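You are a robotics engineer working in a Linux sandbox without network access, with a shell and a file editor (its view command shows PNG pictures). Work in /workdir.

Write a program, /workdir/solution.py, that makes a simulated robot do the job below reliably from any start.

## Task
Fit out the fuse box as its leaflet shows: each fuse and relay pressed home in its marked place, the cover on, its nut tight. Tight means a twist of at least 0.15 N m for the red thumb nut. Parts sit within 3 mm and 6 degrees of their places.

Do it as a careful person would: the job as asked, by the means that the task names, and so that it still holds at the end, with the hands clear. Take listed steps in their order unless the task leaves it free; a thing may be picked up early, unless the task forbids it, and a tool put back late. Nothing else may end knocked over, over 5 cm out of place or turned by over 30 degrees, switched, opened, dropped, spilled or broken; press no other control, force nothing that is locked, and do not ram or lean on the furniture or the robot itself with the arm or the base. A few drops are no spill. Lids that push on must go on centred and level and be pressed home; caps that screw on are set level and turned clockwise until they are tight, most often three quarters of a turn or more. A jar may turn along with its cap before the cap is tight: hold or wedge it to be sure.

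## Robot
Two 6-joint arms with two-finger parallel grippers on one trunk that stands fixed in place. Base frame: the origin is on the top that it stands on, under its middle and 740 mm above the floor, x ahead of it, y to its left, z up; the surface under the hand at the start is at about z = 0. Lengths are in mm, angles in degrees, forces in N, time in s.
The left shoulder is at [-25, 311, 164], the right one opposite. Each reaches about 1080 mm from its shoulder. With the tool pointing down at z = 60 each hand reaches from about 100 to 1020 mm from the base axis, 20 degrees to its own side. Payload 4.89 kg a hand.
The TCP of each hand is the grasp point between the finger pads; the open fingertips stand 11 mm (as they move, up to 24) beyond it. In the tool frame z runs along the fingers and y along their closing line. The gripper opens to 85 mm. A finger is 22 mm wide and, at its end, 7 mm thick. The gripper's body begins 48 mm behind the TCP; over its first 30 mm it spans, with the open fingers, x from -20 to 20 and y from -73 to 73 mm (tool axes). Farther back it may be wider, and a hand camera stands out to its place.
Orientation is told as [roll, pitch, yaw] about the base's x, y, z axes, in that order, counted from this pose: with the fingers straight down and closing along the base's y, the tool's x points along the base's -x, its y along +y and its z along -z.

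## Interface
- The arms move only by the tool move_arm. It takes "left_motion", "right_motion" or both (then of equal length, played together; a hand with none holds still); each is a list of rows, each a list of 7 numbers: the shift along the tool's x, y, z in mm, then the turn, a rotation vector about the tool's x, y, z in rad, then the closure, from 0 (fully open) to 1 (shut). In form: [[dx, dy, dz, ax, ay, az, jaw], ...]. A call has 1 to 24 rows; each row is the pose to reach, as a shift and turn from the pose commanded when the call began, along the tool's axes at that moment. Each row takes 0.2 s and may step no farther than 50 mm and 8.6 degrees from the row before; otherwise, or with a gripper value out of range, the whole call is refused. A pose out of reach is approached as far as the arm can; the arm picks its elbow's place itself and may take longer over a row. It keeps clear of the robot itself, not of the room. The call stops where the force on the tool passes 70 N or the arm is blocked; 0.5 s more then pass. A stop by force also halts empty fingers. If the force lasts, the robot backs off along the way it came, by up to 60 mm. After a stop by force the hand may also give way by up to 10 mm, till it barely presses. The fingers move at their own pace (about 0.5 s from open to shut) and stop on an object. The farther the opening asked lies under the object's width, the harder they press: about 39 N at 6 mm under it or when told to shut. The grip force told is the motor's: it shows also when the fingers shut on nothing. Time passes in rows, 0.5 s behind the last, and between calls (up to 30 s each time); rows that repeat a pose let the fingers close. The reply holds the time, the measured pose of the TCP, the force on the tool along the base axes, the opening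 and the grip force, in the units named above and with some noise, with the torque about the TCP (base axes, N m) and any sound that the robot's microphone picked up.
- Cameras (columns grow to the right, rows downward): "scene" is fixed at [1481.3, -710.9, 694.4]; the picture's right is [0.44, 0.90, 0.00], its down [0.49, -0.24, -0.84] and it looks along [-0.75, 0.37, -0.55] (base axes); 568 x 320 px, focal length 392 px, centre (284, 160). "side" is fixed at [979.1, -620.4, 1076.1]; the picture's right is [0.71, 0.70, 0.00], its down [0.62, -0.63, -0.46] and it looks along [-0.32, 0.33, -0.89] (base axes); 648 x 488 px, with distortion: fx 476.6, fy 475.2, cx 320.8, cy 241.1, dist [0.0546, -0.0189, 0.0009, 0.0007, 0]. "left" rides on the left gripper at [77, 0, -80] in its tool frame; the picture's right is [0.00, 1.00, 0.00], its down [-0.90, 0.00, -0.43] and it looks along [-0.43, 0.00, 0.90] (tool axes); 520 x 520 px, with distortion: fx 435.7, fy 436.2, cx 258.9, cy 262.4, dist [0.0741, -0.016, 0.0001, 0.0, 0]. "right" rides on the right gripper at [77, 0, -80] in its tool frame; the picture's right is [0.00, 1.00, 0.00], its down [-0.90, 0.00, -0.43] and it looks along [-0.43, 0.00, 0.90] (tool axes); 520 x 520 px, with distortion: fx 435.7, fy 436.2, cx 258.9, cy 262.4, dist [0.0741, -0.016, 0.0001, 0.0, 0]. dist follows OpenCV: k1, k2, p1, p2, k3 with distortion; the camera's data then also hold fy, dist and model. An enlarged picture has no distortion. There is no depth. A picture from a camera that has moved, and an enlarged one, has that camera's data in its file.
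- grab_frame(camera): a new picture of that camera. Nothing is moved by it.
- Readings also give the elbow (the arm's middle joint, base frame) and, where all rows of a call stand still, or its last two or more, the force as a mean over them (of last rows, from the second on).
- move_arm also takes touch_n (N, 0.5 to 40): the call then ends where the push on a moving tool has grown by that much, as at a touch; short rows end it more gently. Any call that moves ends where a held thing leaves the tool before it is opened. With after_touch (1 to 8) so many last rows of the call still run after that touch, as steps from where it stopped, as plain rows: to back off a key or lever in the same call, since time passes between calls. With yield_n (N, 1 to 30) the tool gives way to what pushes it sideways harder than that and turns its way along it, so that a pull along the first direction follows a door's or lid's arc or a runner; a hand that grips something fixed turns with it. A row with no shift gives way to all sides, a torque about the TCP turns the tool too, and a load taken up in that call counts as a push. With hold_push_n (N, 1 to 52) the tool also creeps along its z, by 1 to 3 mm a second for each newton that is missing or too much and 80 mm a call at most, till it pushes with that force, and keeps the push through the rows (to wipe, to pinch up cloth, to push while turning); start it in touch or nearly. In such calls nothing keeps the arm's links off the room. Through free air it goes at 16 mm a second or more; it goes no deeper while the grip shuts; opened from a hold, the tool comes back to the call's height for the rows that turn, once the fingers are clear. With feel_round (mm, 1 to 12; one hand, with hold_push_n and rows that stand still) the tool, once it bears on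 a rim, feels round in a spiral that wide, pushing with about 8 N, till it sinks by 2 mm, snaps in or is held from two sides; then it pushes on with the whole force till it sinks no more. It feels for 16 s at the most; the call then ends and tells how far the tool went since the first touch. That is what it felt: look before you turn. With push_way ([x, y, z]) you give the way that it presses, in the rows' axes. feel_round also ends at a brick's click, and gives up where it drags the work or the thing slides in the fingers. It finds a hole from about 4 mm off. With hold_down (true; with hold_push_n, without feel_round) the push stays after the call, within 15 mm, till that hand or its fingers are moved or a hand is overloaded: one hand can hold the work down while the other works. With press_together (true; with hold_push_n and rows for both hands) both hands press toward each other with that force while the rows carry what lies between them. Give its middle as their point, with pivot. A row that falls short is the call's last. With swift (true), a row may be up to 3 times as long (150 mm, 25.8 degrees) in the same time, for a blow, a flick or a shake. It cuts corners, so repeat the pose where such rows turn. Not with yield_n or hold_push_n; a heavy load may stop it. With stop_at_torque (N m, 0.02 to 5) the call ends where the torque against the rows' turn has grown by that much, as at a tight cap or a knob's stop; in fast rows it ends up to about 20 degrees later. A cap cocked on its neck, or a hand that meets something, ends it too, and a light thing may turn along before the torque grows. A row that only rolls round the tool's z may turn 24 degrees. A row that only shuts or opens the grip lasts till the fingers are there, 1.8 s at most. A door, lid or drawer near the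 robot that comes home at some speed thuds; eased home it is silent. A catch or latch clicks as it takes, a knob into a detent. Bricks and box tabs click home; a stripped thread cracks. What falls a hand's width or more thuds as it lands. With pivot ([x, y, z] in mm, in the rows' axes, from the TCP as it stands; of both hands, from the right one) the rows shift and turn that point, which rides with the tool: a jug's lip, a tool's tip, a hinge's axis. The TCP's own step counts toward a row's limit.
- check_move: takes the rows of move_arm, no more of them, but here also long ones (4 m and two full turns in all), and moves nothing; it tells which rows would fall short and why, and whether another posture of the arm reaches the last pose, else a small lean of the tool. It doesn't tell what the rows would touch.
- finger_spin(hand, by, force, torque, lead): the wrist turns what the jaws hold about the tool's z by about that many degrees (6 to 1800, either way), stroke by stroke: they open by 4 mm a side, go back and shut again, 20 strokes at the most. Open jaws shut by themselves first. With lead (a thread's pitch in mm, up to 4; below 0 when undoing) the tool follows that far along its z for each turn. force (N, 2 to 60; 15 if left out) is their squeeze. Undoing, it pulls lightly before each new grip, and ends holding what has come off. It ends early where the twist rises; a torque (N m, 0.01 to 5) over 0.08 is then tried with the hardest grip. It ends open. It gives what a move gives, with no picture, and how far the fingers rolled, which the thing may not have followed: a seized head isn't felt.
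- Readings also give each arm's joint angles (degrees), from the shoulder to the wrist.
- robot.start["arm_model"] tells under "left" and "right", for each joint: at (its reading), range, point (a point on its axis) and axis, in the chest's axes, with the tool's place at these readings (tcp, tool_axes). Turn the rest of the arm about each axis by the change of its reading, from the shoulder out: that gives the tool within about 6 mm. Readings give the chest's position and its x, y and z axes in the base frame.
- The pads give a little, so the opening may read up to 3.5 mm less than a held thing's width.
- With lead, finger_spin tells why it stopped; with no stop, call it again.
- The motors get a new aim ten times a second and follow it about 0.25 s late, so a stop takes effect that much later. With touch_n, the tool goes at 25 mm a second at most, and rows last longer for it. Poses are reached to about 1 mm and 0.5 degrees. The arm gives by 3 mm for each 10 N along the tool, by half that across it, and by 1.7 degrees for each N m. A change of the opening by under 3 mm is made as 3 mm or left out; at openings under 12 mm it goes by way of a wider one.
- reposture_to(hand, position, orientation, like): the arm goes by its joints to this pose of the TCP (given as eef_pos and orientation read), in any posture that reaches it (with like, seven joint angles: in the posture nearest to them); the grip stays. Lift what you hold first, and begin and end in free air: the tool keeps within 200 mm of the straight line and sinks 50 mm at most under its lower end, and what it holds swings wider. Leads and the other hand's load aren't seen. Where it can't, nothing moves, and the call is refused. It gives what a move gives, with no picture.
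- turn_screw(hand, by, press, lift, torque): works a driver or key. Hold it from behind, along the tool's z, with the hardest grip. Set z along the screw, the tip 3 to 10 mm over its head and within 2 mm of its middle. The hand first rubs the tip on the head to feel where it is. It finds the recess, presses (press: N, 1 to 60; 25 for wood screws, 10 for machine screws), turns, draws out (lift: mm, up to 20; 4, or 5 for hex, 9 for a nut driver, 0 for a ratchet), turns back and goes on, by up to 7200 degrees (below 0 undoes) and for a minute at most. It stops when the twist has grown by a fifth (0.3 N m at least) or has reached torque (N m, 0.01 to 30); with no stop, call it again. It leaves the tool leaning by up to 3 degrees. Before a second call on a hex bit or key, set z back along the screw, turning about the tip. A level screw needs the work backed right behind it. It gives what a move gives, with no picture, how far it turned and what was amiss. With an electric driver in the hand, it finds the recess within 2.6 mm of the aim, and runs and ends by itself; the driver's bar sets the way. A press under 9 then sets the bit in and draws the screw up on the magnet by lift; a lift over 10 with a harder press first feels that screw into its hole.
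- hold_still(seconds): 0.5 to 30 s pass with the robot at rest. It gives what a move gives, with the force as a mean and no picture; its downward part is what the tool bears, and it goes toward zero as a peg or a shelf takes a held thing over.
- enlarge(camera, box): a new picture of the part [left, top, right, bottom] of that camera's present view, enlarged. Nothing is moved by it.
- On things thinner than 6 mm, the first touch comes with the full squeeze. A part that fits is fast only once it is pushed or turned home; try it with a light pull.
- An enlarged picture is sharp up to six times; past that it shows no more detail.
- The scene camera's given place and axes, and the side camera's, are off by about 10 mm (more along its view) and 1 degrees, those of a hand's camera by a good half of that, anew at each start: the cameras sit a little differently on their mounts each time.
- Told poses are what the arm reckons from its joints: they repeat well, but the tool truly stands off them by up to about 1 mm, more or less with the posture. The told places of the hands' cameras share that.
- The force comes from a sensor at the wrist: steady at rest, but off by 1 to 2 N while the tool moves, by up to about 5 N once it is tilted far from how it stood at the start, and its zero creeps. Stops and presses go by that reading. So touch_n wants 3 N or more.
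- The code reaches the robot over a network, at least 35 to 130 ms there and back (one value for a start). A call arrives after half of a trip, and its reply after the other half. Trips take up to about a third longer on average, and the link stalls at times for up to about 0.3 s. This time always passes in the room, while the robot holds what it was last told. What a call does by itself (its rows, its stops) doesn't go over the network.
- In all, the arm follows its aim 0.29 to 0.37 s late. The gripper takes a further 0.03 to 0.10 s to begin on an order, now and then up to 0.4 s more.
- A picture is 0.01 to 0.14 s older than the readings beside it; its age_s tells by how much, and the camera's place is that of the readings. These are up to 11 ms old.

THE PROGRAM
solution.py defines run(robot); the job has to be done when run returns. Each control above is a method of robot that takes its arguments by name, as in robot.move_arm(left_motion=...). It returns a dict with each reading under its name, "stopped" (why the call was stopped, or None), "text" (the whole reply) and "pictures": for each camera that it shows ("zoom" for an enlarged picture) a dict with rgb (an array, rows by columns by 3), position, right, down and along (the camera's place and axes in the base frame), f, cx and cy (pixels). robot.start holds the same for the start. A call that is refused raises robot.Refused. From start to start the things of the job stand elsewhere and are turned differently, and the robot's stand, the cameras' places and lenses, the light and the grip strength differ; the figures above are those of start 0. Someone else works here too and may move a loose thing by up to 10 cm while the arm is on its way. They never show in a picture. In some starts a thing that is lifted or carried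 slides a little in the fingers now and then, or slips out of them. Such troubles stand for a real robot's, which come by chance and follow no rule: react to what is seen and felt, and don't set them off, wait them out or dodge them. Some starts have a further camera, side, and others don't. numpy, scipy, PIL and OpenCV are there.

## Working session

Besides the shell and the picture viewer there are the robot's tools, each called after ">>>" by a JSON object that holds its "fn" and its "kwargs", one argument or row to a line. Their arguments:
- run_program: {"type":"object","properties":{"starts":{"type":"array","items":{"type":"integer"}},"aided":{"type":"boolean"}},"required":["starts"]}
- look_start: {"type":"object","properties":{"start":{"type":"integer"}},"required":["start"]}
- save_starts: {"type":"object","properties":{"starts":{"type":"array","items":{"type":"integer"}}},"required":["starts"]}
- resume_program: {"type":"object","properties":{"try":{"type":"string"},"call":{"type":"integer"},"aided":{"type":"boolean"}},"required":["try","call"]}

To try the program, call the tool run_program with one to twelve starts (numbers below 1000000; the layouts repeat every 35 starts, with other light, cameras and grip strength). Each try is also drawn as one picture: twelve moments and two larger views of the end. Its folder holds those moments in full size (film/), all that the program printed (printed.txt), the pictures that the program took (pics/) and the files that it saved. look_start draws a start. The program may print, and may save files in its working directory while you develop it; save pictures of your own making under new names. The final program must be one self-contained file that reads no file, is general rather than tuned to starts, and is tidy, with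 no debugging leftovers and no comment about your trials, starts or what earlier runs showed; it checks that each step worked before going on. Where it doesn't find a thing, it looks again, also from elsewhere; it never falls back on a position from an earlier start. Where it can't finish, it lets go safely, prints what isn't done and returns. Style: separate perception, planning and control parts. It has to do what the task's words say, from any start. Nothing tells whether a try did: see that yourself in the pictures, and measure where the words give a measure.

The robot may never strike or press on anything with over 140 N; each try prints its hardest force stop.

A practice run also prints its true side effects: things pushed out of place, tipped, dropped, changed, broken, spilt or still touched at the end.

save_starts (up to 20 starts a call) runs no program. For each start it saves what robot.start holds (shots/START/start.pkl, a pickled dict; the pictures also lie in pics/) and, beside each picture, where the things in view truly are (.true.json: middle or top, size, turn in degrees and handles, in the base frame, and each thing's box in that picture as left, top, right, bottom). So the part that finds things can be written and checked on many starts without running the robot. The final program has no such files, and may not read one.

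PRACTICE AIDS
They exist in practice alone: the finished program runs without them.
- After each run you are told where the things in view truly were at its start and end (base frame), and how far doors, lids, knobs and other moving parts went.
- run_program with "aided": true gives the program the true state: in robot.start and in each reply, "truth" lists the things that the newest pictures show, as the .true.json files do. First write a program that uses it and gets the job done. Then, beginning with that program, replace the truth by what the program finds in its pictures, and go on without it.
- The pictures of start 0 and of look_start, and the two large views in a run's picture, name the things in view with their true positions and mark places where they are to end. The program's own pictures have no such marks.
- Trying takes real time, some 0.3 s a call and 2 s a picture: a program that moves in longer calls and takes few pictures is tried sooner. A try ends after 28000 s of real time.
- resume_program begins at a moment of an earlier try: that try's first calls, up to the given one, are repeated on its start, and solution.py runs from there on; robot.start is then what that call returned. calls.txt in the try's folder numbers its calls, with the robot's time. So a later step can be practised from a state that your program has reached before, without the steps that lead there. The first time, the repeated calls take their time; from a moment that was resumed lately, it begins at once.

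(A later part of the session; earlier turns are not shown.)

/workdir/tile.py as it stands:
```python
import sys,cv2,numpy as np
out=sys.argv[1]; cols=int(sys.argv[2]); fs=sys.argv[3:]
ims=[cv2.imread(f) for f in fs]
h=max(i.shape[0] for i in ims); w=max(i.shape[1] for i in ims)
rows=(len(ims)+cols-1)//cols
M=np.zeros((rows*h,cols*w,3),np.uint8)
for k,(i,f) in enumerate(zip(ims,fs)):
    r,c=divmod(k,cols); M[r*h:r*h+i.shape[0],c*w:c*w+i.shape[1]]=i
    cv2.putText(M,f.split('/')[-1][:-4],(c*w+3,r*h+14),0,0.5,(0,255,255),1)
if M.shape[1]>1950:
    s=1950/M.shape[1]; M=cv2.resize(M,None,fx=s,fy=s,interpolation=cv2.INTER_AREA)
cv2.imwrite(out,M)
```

```bash
cd /workdir; cat runs/011_start0/printed.txt | cut -c1-260 | head -30; python3 tile.py v/t.png 3 runs/011_start0/pics/{005_right,012_zoom,015_right,036_right,037_zoom,087_right}.png; ls v pics; ls runs/00[3-7]*/pics | head -120
```

```text
top [1043.0, -267.9, 73.8] [-0.1, -39.9, -0.1] F [1.0, 0.7, 0.0] [-0.05, -0.09, -0.04] gap 52.4 0.4 stopped in row 4 (right hand): the force on the tool changed {}
[1043.4 -268.    65.8]
grip [1043.3, -267.7, 80.1] [-0.1, -40.3, 0.1] F [0.0, 0.3, -0.6] [-0.03, -0.09, -0.03] gap 0.0 30.9 stopped in row 3 (right hand): the held thing left the tool; {}
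lift [1043.1, -267.8, 110.4] [-0.1, -40.3, 0.1] F [1.0, -0.1, -1.3] [0.03, -0.06, 0.02] gap 0.0 31.5  {}
down [625.4, -332.7, 93.1] [-0.2, -40.3, 7.1] F [0.4, 0.3, -0.5] [0.0, -0.06, 0.0] gap 0.0 31.1  {}
[ 625.4 -332.5   98.1]
top [648.5, -330.5, 91.6] [0.0, -0.2, -0.2] F [-0.1, -0.4, 0.4] [0.01, -0.04, 0.0] gap 54.8 0.0  {}
grip [648.1, -330.4, 93.3] [0.0, -0.2, -0.2] F [0.1, -0.3, 0.0] [0.03, 0.0, -0.01] gap 0.0 31.7  {}
held [648.2, -330.3, 177.6] [0.0, -0.2, -0.2] F [0.0, 0.0, -0.3] [-0.01, -0.02, -0.03] gap 0.0 30.7  {}
[ 856.6 -236.7   90.3]
touch [856.7, -236.5, 115.4] [-0.1, 0.0, 93.3] F [0.3, -0.4, 0.9] [0.04, 0.0, 0.0] gap 0.0 31.3 stopped in row 8 (right hand): the force on the tool changed {}
feel [856.7, -237.0, 115.4] [-0.4, -0.2, 93.3] F [-0.1, 2.0, 9.5] [0.05, 0.02, 0.0] gap 0.0 31.7  {'the right tool went since the first touch': [0.1, -0.5, 0.0]}
push [856.7, -237.0, 115.3] [-0.5, -0.2, 93.3] F [-6.4, 1.0, 29.6] [0.09, 0.15, -0.03] gap 0.0 29.3  {}
table [975.2, -428.4, 22.9] [0.0, -30.0, -6.8] F [-0.5, -0.6, 2.8] [-0.02, 0.04, 0.01] gap 41.3 0.7 stopped in row 3 (right hand): the force on the tool changed {}
grip [974.6, -428.1, 24.7] [0.1, -29.8, -6.8] F [1.0, -0.3, 1.4] [0.02, -0.13, 0.02] gap 24.8 38.0  {}
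down [620.2, -392.9, 43.5] [0.0, -29.6, -6.7] F [0.8, -0.4, -0.5] [0.04, -0.01, 0.01] gap 24.8 38.6 stopped in row 7 (right hand): the force on the tool changed {}
grip [645.9, -395.4, 44.9] [-0.2, 0.2, -0.1] F [0.6, -0.6, 0.4] [0.09, 0.05, 0.0] gap 28.1 38.4  {}
[ 856.1 -237.2  119.9]
touch [855.8, -237.2, 118.0] [-0.2, 0.2, -0.1] F [0.2, 0.9, 0.3] [-0.04, 0.0, 0.0] gap 27.3 36.2 stopped in row 7 (right hand): the force on the tool changed {}
spin [855.9, -236.1, 115.5] [-0.9, 0.1, -150.1] F [-0.1, -0.5, -0.2] [0.07, -0.06, -0.02] gap 41.3 0.1  {'fingers rolled': 1050.0, 'strokes': 7}
eft_elbow: [-63.0, 432.0, 571.1]
right_eef_pos: [855.9, -236.1, 115.5]
right_orientation: [-0.9, 0.1, -150.1]
right_wrist_force: [-0.1, -0.5, -0.2]
right_mean force: [-0.15, -0.31, -0.2]
right_moment: [0.07, -0.06, -0.02]
right_finger_gap: 41.3
right_finger_force: 0.1
right_joint angles: [3.3, 49.5, 0.0, 52.6, 101.8, 89.2, 153.5]
right_elbow: [381.9, -393.9, 440.0]
pics:

v:
m0.png
m1.png
m2.png
m3.png
t.png
t2.png
runs/003_start0/pics:
000_left.json
000_left.png
000_right.json
000_right.png
000_scene.json
000_scene.png
000_side.json
000_side.png
001_zoom.json
001_zoom.png
002_zoom.json
002_zoom.png
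003_zoom.json
003_zoom.png
004_zoom.json
004_zoom.png
005_zoom.json
005_zoom.png
006_zoom.json
006_zoom.png
007_zoom.json
007_zoom.png
008_zoom.json
008_zoom.png
009_zoom.json
009_zoom.png
010_zoom.json
010_zoom.png
011_right.json
011_right.png

runs/004_start0/pics:
000_left.json
000_left.png
000_right.json
000_right.png
000_scene.json
000_scene.png
000_side.json
000_side.png
003_right.json
003_right.png
007_right.json
007_right.png
010_right.json
010_right.png
014_right.json
014_right.png
018_right.json
018_right.png
021_right.json
021_right.png
025_right.json
025_right.png
028_right.json
028_right.png
032_right.json
032_right.png
035_right.json
035_right.png
039_right.json
039_right.png
042_right.json
042_right.png

runs/005_start0/pics:
000_left.json
000_left.png
000_right.json
000_right.png
000_scene.json
000_scene.png
000_side.json
000_side.png

runs/006_start0/pics:
000_left.json
000_left.png
000_right.json
000_right.png
000_scene.json
000_scene.png
000_side.json
000_side.png
002_zoom.json
002_zoom.png
004_zoom.json
004_zoom.png
007_zoom.json
007_zoom.png
009_zoom.json
009_zoom.png
012_zoom.json
012_zoom.png
014_zoom.json
014_zoom.png
017_zoom.json
017_zoom.png
019_zoom.json
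019_zoom.png
021_zoom.json
021_zoom.png
024_zoom.json
024_zoom.png
026_zoom.json
026_zoom.png
029_zoom.json
029_zoom.png
031_zoom.json
031_zoom.png
033_zoom.json
033_zoom.png
036_zoom.json
036_zoom.png
038_zoom.json
038_zoom.png
039_right.json
039_right.png
042_right.json
```

View /workdir/v/t.png

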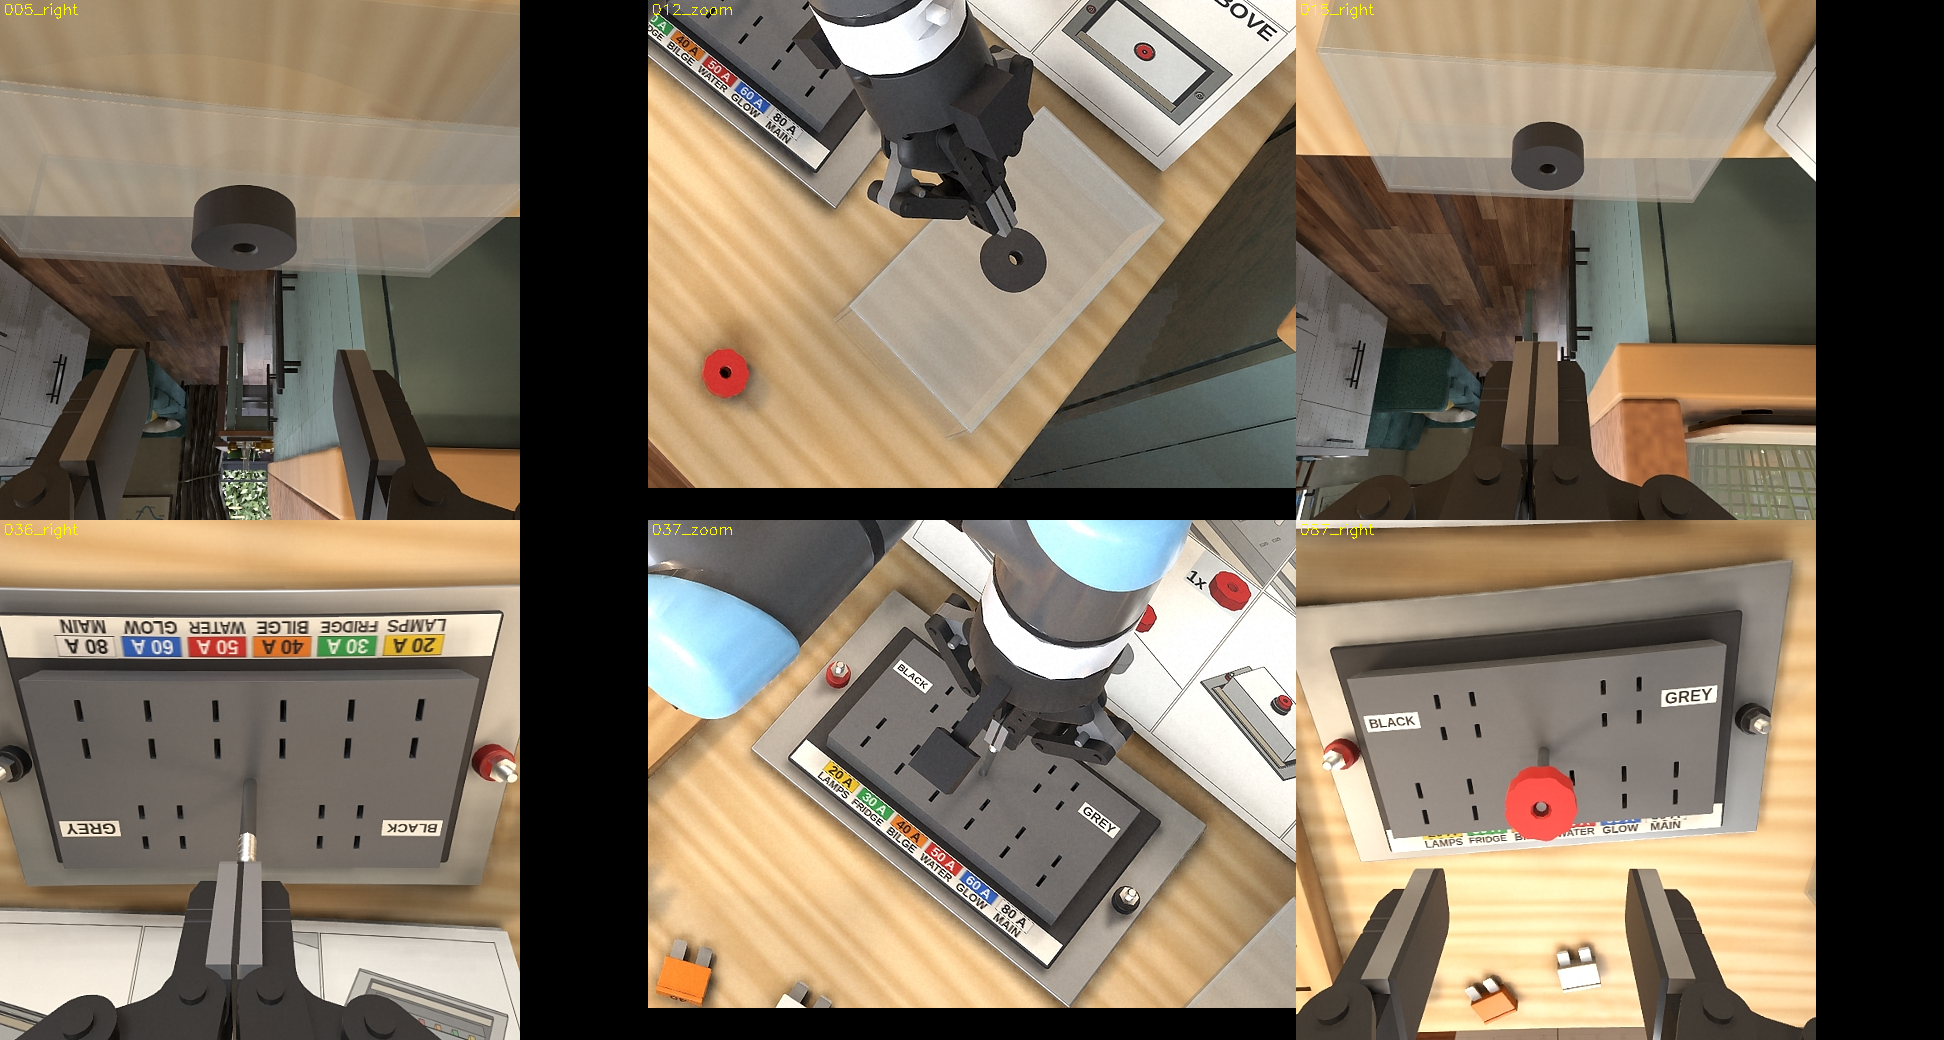

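```bash
cd /workdir
python3 - <<'E'
import pickle,cv2,numpy as np
ims=[]
for s in [35,36,37,38,39,40,41,42,43,44,46]:
    d=pickle.load(open(f'runs/008_start{s}/log.pkl','rb'))
    ims.append(d['log'][1]['pic']['rgb'])
ims.append(ims[0]*0)
M=np.vstack([np.hstack(ims[i:i+4]) for i in (0,4,8)])
cv2.imwrite('v/t.png',cv2.resize(M,None,fx=.92,fy=.92,interpolation=cv2.INTER_AREA)[...,::-1])
ims=[]
for s in range(35):
    d=pickle.load(open(f'shots/{s}/start.pkl','rb'))
    ims.append(cv2.resize(d['pictures']['scene']['rgb'][60:260,120:420],(276,184),interpolation=cv2.INTER_AREA))
M=np.vstack([np.hstack(ims[i:i+7]) for i in range(0,35,7)])
cv2.imwrite('v/t2.png',M[...,::-1])
E
```

```text
(no output)
```

View /workdir/v/t.png

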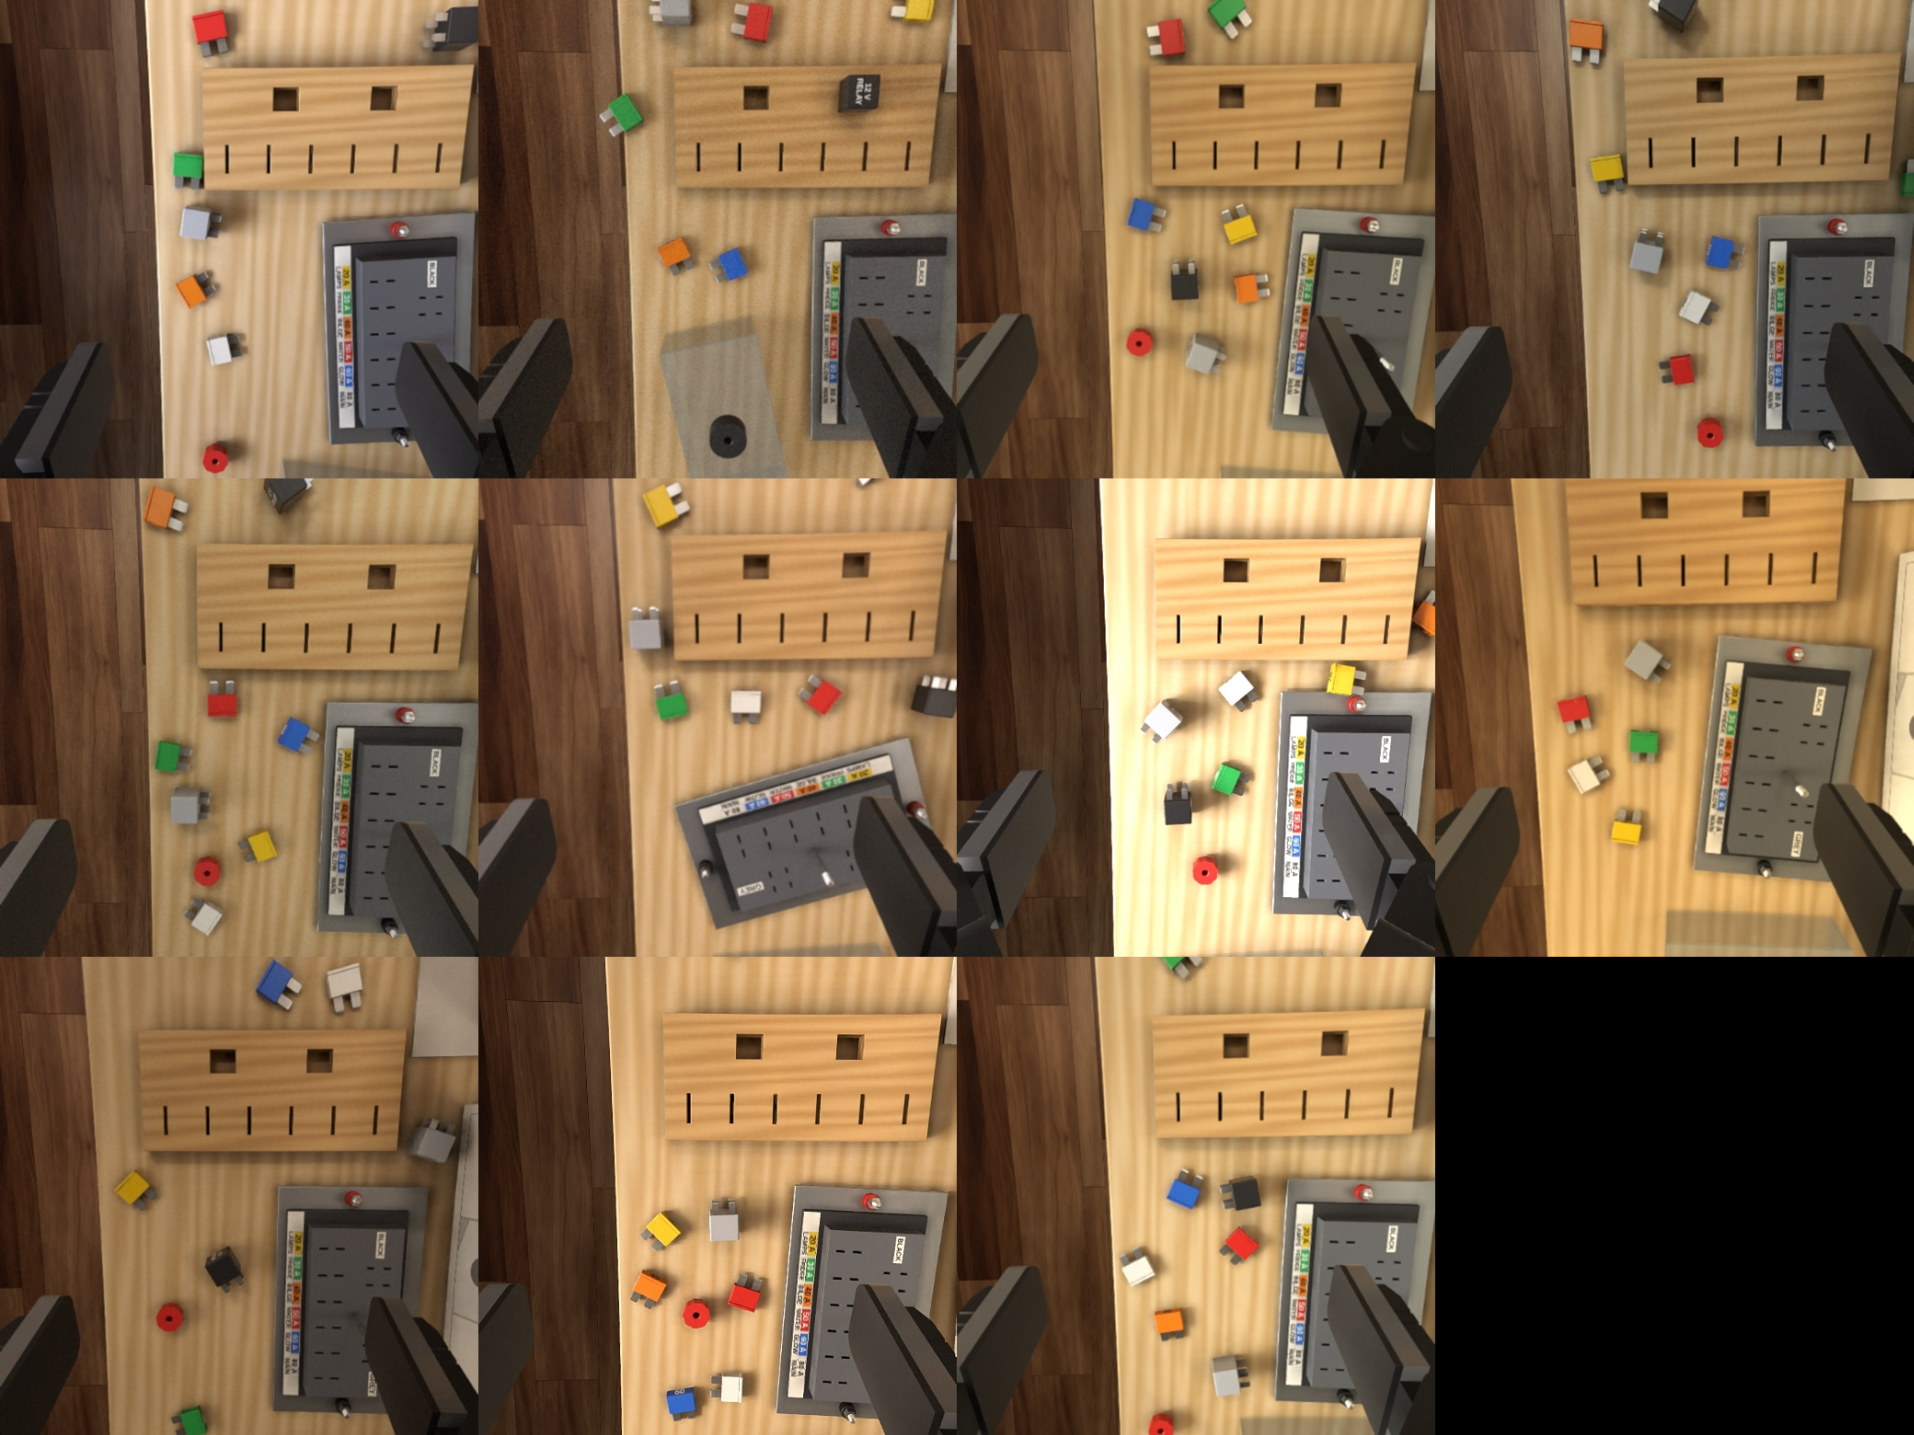

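View /workdir/v/t2.png

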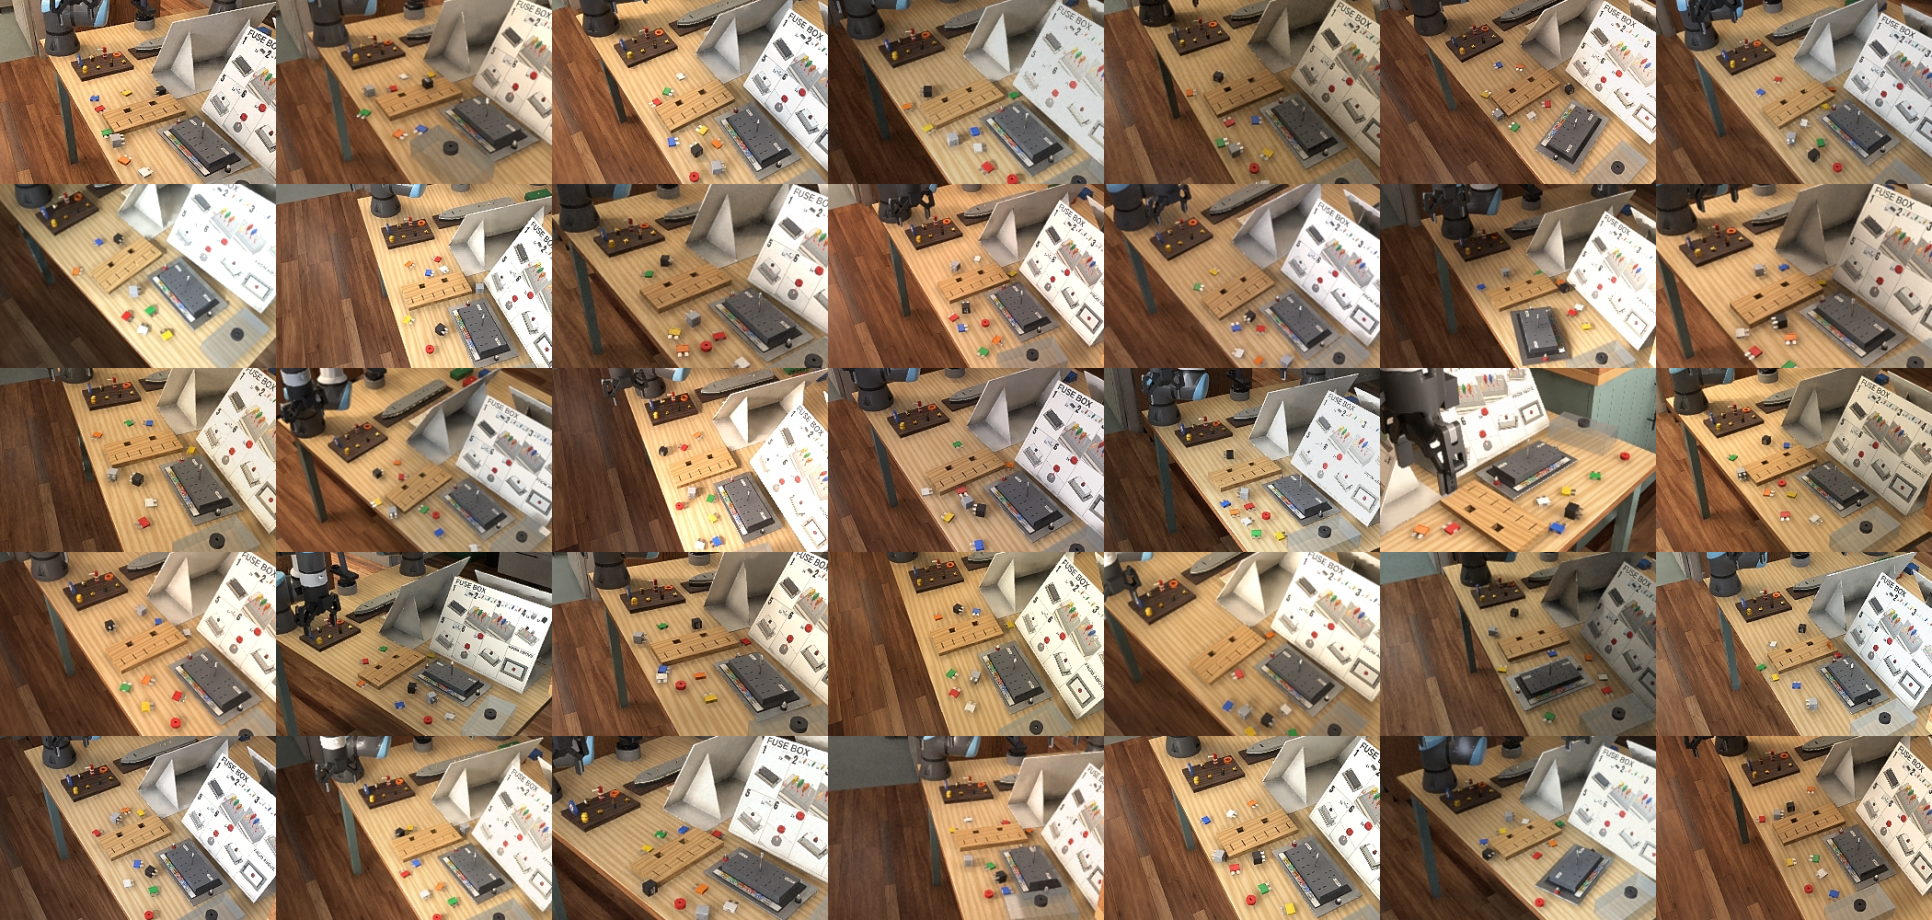

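```bash
cd /workdir; python3 - <<'E'
import pickle,cv2,numpy as np
d=pickle.load(open(f'runs/008_start43/log.pkl','rb'))
ims=[l['pic']['rgb'] for l in d['log'][:12]]
print([(l['tag'],l['pic']['rgb'].shape,round(l['pic']['f'])) for l in d['log']])
print({k:v for k,v in d['log'][0]['pic'].items() if k!='rgb'}); print({k:v for k,v in d['log'][9]['pic'].items() if k!='rgb'})
print(d['truth'].keys()); print(d['truth']['large red fuse']); print(d['start'].keys())
ims=[cv2.resize(i,(520,520),interpolation=cv2.INTER_AREA) for i in ims]
M=np.vstack([np.hstack(ims[i:i+4]) for i in (0,4,8)])
cv2.imwrite('v/t.png',cv2.resize(M,None,fx=.85,fy=.85,interpolation=cv2.INTER_AREA)[...,::-1])
s=pickle.load(open('shots/0/start.pkl','rb')); print(s['arm_model']['right'])
E
```

```text
[('survey', (520, 520, 3), 436), ('survey', (520, 520, 3), 436), ('survey', (520, 520, 3), 436), ('survey', (520, 520, 3), 436), ('survey', (520, 520, 3), 436), ('survey', (520, 520, 3), 436), ('survey', (520, 520, 3), 436), ('survey', (520, 520, 3), 436), ('block', (520, 520, 3), 818), ('block', (520, 520, 3), 821), ('clear fuse cover', (520, 520, 3), 812), ('large green fuse', (520, 520, 3), 1599), ('red thumb nut', (520, 520, 3), 1504), ('black relay', (520, 520, 3), 1504), ('large yellow fuse', (520, 520, 3), 1504), ('grey relay', (520, 520, 3), 2180), ('large white fuse', (520, 520, 3), 2245), ('large blue fuse', (520, 520, 3), 1494), ('large red fuse', (520, 520, 3), 2247), ('large orange fuse', (520, 520, 3), 1503)]
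{'position': array([ 523.7, -398.5,  433.8]), 'right': array([-6.e-04,  1.e+00, -6.e-04]), 'down': array([9.999e-01, 5.000e-04, 9.800e-03]), 'along': array([ 9.800e-03, -6.000e-04, -9.999e-01]), 'f': 435.7, 'cx': 258.9, 'cy': 262.4, 'fy': 436.2, 'dist': array([ 0.0741, -0.016 ,  0.0001,  0.    ,  0.    ]), 'model': 'radial', 'age_s': 0.041}
{'position': array([ 790.9, -161.7,  379.4]), 'right': array([8.666e-01, 4.988e-01, 1.000e-04]), 'down': array([ 0.45  , -0.782 ,  0.4314]), 'along': array([ 0.2154, -0.3738, -0.9022]), 'f': 821.1, 'cx': 250.5, 'cy': 304.9, 'age_s': 0.042}
dict_keys(['fuse block', 'clear fuse cover', 'large yellow fuse', 'large green fuse', 'large orange fuse', 'large red fuse', 'large blue fuse', 'large white fuse', 'black relay', 'grey relay', 'red thumb nut', 'model boat leaflet', 'model water can', 'cabin roof', 'bow board', 'model chimney', 'fuse stand', 'mushroom vent', 'fuse box leaflet'])
{'name': 'large red fuse', 'centre': [485.0, -306.0, 4.0], 'size': [10.0, 29.0, 34.0], 'yaw': -135.0, 'tilt': 88, 'foot_top_z': [-1.0, 10.0]}
dict_keys(['stopped', 'text', 't', 'left_eef_pos', 'left_orientation', 'left_wrist_force', 'left_moment', 'left_finger_gap', 'left_finger_force', 'left_joint angles', 'left_elbow', 'right_eef_pos', 'right_orientation', 'right_wrist_force', 'right_moment', 'right_finger_gap', 'right_finger_force', 'right_joint angles', 'right_elbow', 'chest position', 'chest axes', 'truth', 'pictures', 'arm_model'])
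{'at': [-24.99, -21.35, 0.0, 118.93, 97.45, 90.08, -25.01], 'range': [[-170.0, 170.0], [-95.0, 112.0], [0.0, 0.0], [2.0, 164.0], [-66.0, 273.0], [-170.0, 170.0], [-175.0, 175.0]], 'point': [[60.0, -420.0, 0.0], [118.3, -294.9, 0.0], [118.3, -294.9, 0.0], [-77.3, -348.3, 395.9], [274.9, -512.4, 344.2], [328.5, -397.3, 344.2], [418.9, -439.6, 243.9]], 'axis': [[0.0, 0.0, 1.0], [0.4225, 0.9064, 0.0], [0.0, 0.0, 0.0], [0.4225, 0.9064, 0.0], [-0.4225, -0.9064, 0.0], [-0.9064, 0.4225, 0.0022], [-0.0026, -0.0003, -1.0]], 'slides': [False, False, False, False, False, False, False], 'tcp': [418.5, -439.6, 101.9], 'tool_axes': [[-1.0, -0.0003, 0.0026], [-0.0003, 1.0, -0.0003], [-0.0026, -0.0003, -1.0]]}
```

View /workdir/v/t.png

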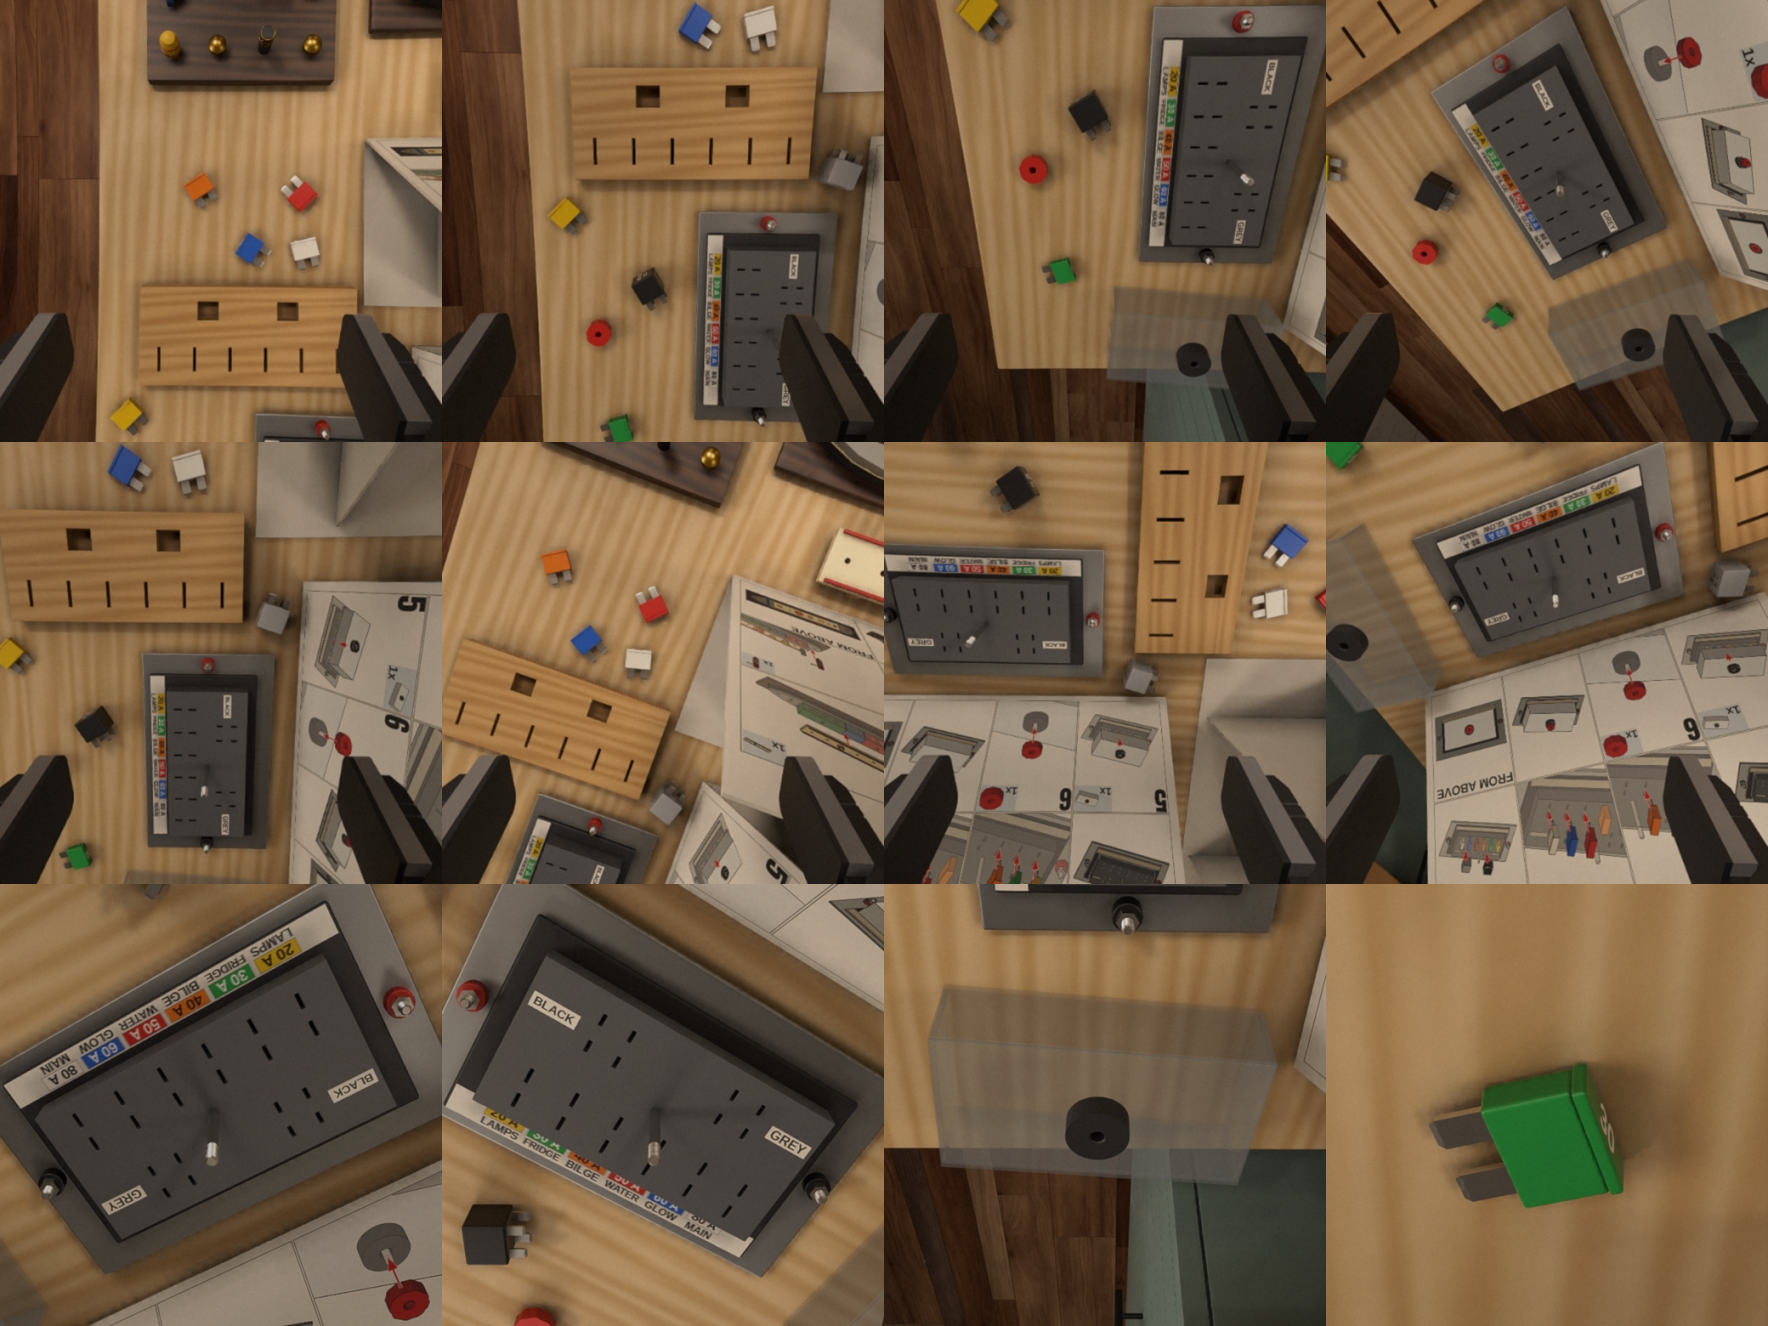

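```bash
mkdir -p /workdir/src; cd /workdir
cat > build.sh <<'E'
#!/bin/bash
# joins src/*.py into one file: build.sh [out]
cd /workdir; python3 - "$@" <<'P'
import glob,sys
out=sys.argv[1] if len(sys.argv)>1 else 'dev/sol.py'
open(out,'w').write('\n\n'.join(open(f).read().strip('\n')+'\n' for f in sorted(glob.glob('src/*.py'))))
P
E
chmod +x build.sh
cat > src/a_geometry.py <<'E'
"""Fits out a fuse box: six fuses, two relays, the cover and its thumb nut.

The right arm does the work and its hand camera does the looking. Parts that
lie flat are stood up on the wooden stand, taken again from above and pressed
home. Every step starts from a fresh look, so a part that was moved, slid or
dropped is simply dealt with where it is now.

Sections: geometry, shapes, perception, planning, control, the job.
Lengths are in mm, angles in degrees, and poses are 4 x 4 matrices.
"""
import itertools
from collections import namedtuple

import cv2
import numpy as np
from numpy.linalg import inv, norm
from scipy.optimize import least_squares
from scipy.spatial import cKDTree
from scipy.spatial.transform import Rotation

# ======================================================================
# Geometry
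# ======================================================================

X, Y, Z = np.eye(3)
DOWNWARD = np.diag([-1.0, 1.0, -1.0])     # the tool's axes at roll = pitch = yaw = 0


def unit(vector):
    return vector / norm(vector, axis=-1, keepdims=True)


def turn(axis, angle=1.0):
    """Rotation matrix for `angle` degrees about `axis`."""
    return Rotation.from_rotvec(np.radians(angle) * np.asarray(axis, float)).as_matrix()


def pose(place=(0, 0, 0), axes=np.eye(3)):
    """One pose, or a stack of poses from stacks of places and axes."""
    place, axes = np.asarray(place, float), np.asarray(axes, float)
    result = np.zeros(np.broadcast_shapes(place.shape[:-1], axes.shape[:-2]) + (4, 4))
    result[..., :3, :3], result[..., :3, 3], result[..., 3, 3] = axes, place, 1
    return result


def flat_pose(x, y, yaw, z=0.0):
    return pose((x, y, z), turn(Z, yaw))


def tool_pose(place, roll_pitch_yaw):
    return pose(place, Rotation.from_euler("xyz", roll_pitch_yaw, degrees=True).as_matrix() @ DOWNWARD)


def raised(frame, height):
    return pose(height * Z) @ frame


def apply(frames, points):
    """Points (n, 3) carried by one pose or by a stack of poses."""
    return points @ np.swapaxes(frames[..., :3, :3], -1, -2) + frames[..., None, :3, 3]


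def yaw_of(frame):
    return np.degrees(np.arctan2(frame[1, 0], frame[0, 0]))


def angle_between(a, b):
    return np.degrees(np.arccos(np.clip(np.sum(a * b, axis=-1), -1, 1)))


def difference(first, second):
    """Distance and angle between two poses."""
    rotation = Rotation.from_matrix(first[:3, :3].T @ second[:3, :3])
    return norm(first[:3, 3] - second[:3, 3]), np.degrees(rotation.magnitude())


def lattice(*axes):
    """All combinations of the given values, one to a row."""
    return np.stack(np.meshgrid(*axes, indexing="ij"), -1).reshape(-1, len(axes)).astype(float)


def spread(low, high, step):
    """Evenly spaced values from low to high, at most `step` apart."""
    return np.linspace(low, high, int(np.ceil((high - low) / step - 1e-9)) + 1)
E
cat > dev/t1.py <<'E'
import sys; sys.path.insert(0,'/workdir/dev')
from sol import *
import pickle,time
np.set_printoptions(suppress=True,precision=2,linewidth=200)
STARTS=[35,36,37,38,39,40,41,42,43,44,46]
def load(s):
    d=pickle.load(open(f'/workdir/runs/008_start{s}/log.pkl','rb')); cam=Camera()
    for l in d['log']: l['view']=View(l['pic'],pose(l['p'],l['R']),l['gap'],cam)
    return d,cam
E
python3 - <<'E'
import pickle
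d=pickle.load(open(f'/workdir/runs/008_start43/log.pkl','rb'))
l=d['log'][1]; print(l['p'],l['R'],l['gap'])
for s in [35,36,37,38,39,40,41,42,43,44,46]:
    d=pickle.load(open(f'/workdir/runs/008_start{s}/log.pkl','rb')); t=d['truth']; p=d['log'][0]['pic']
    print(s,round(p['f']),p['dist'],[(t[k]['centre'][:2],t[k]['yaw']) for k in ('fuse stand','fuse box leaflet','model boat leaflet') if k in t])
E
```

```text
[ 740.2 -400.4  309.4] [[-0.96409394  0.00267228 -0.265548  ]
 [ 0.00168266  0.99999077  0.00395413]
 [ 0.26555612  0.00336532 -0.96408953]] 85.3
35 436 [ 0.0741 -0.016   0.0001  0.      0.    ] [([648.0, -315.0], 0.0), ([911.0, -38.0], 1.0), ([519.0, 30.0], -90.0)]
36 436 [ 0.0741 -0.016   0.0001  0.      0.    ] [([648.0, -315.0], 0.0), ([870.0, -31.0], 0.0), ([519.0, 30.0], -90.0)]
37 436 [ 0.0741 -0.016   0.0001  0.      0.    ] [([648.0, -315.0], 0.0), ([870.0, -31.0], 0.0), ([519.0, 30.0], -90.0)]
38 436 [ 0.0741 -0.016   0.0001  0.      0.    ] [([648.0, -315.0], 0.0), ([870.0, -31.0], 0.0), ([519.0, 30.0], -90.0)]
39 436 [ 0.0741 -0.016   0.0001  0.      0.    ] [([648.0, -315.0], 0.0), ([869.0, -38.0], 1.0), ([519.0, 30.0], -90.0)]
40 436 [ 0.0741 -0.016   0.0001  0.      0.    ] [([648.0, -315.0], 0.0), ([867.0, -32.0], -1.0), ([519.0, 30.0], -90.0)]
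41 436 [ 0.0741 -0.016   0.0001  0.      0.    ] [([648.0, -315.0], 0.0), ([889.0, -33.0], 0.0), ([519.0, 30.0], -90.0)]
42 436 [ 0.0741 -0.016   0.0001  0.      0.    ] [([598.0, -365.0], 0.0), ([820.0, -82.0], 1.0), ([469.0, -20.0], -90.0)]
43 436 [ 0.0741 -0.016   0.0001  0.      0.    ] [([648.0, -365.0], 0.0), ([870.0, -81.0], 0.0), ([519.0, -20.0], -90.0)]
44 436 [ 0.0741 -0.016   0.0001  0.      0.    ] [([648.0, -315.0], 0.0), ([919.0, -40.0], 2.0), ([519.0, 30.0], -90.0)]
46 436 [ 0.0741 -0.016   0.0001  0.      0.    ] [([648.0, -315.0], 0.0), ([870.0, -31.0], 0.0), ([519.0, 30.0], -90.0)]
```

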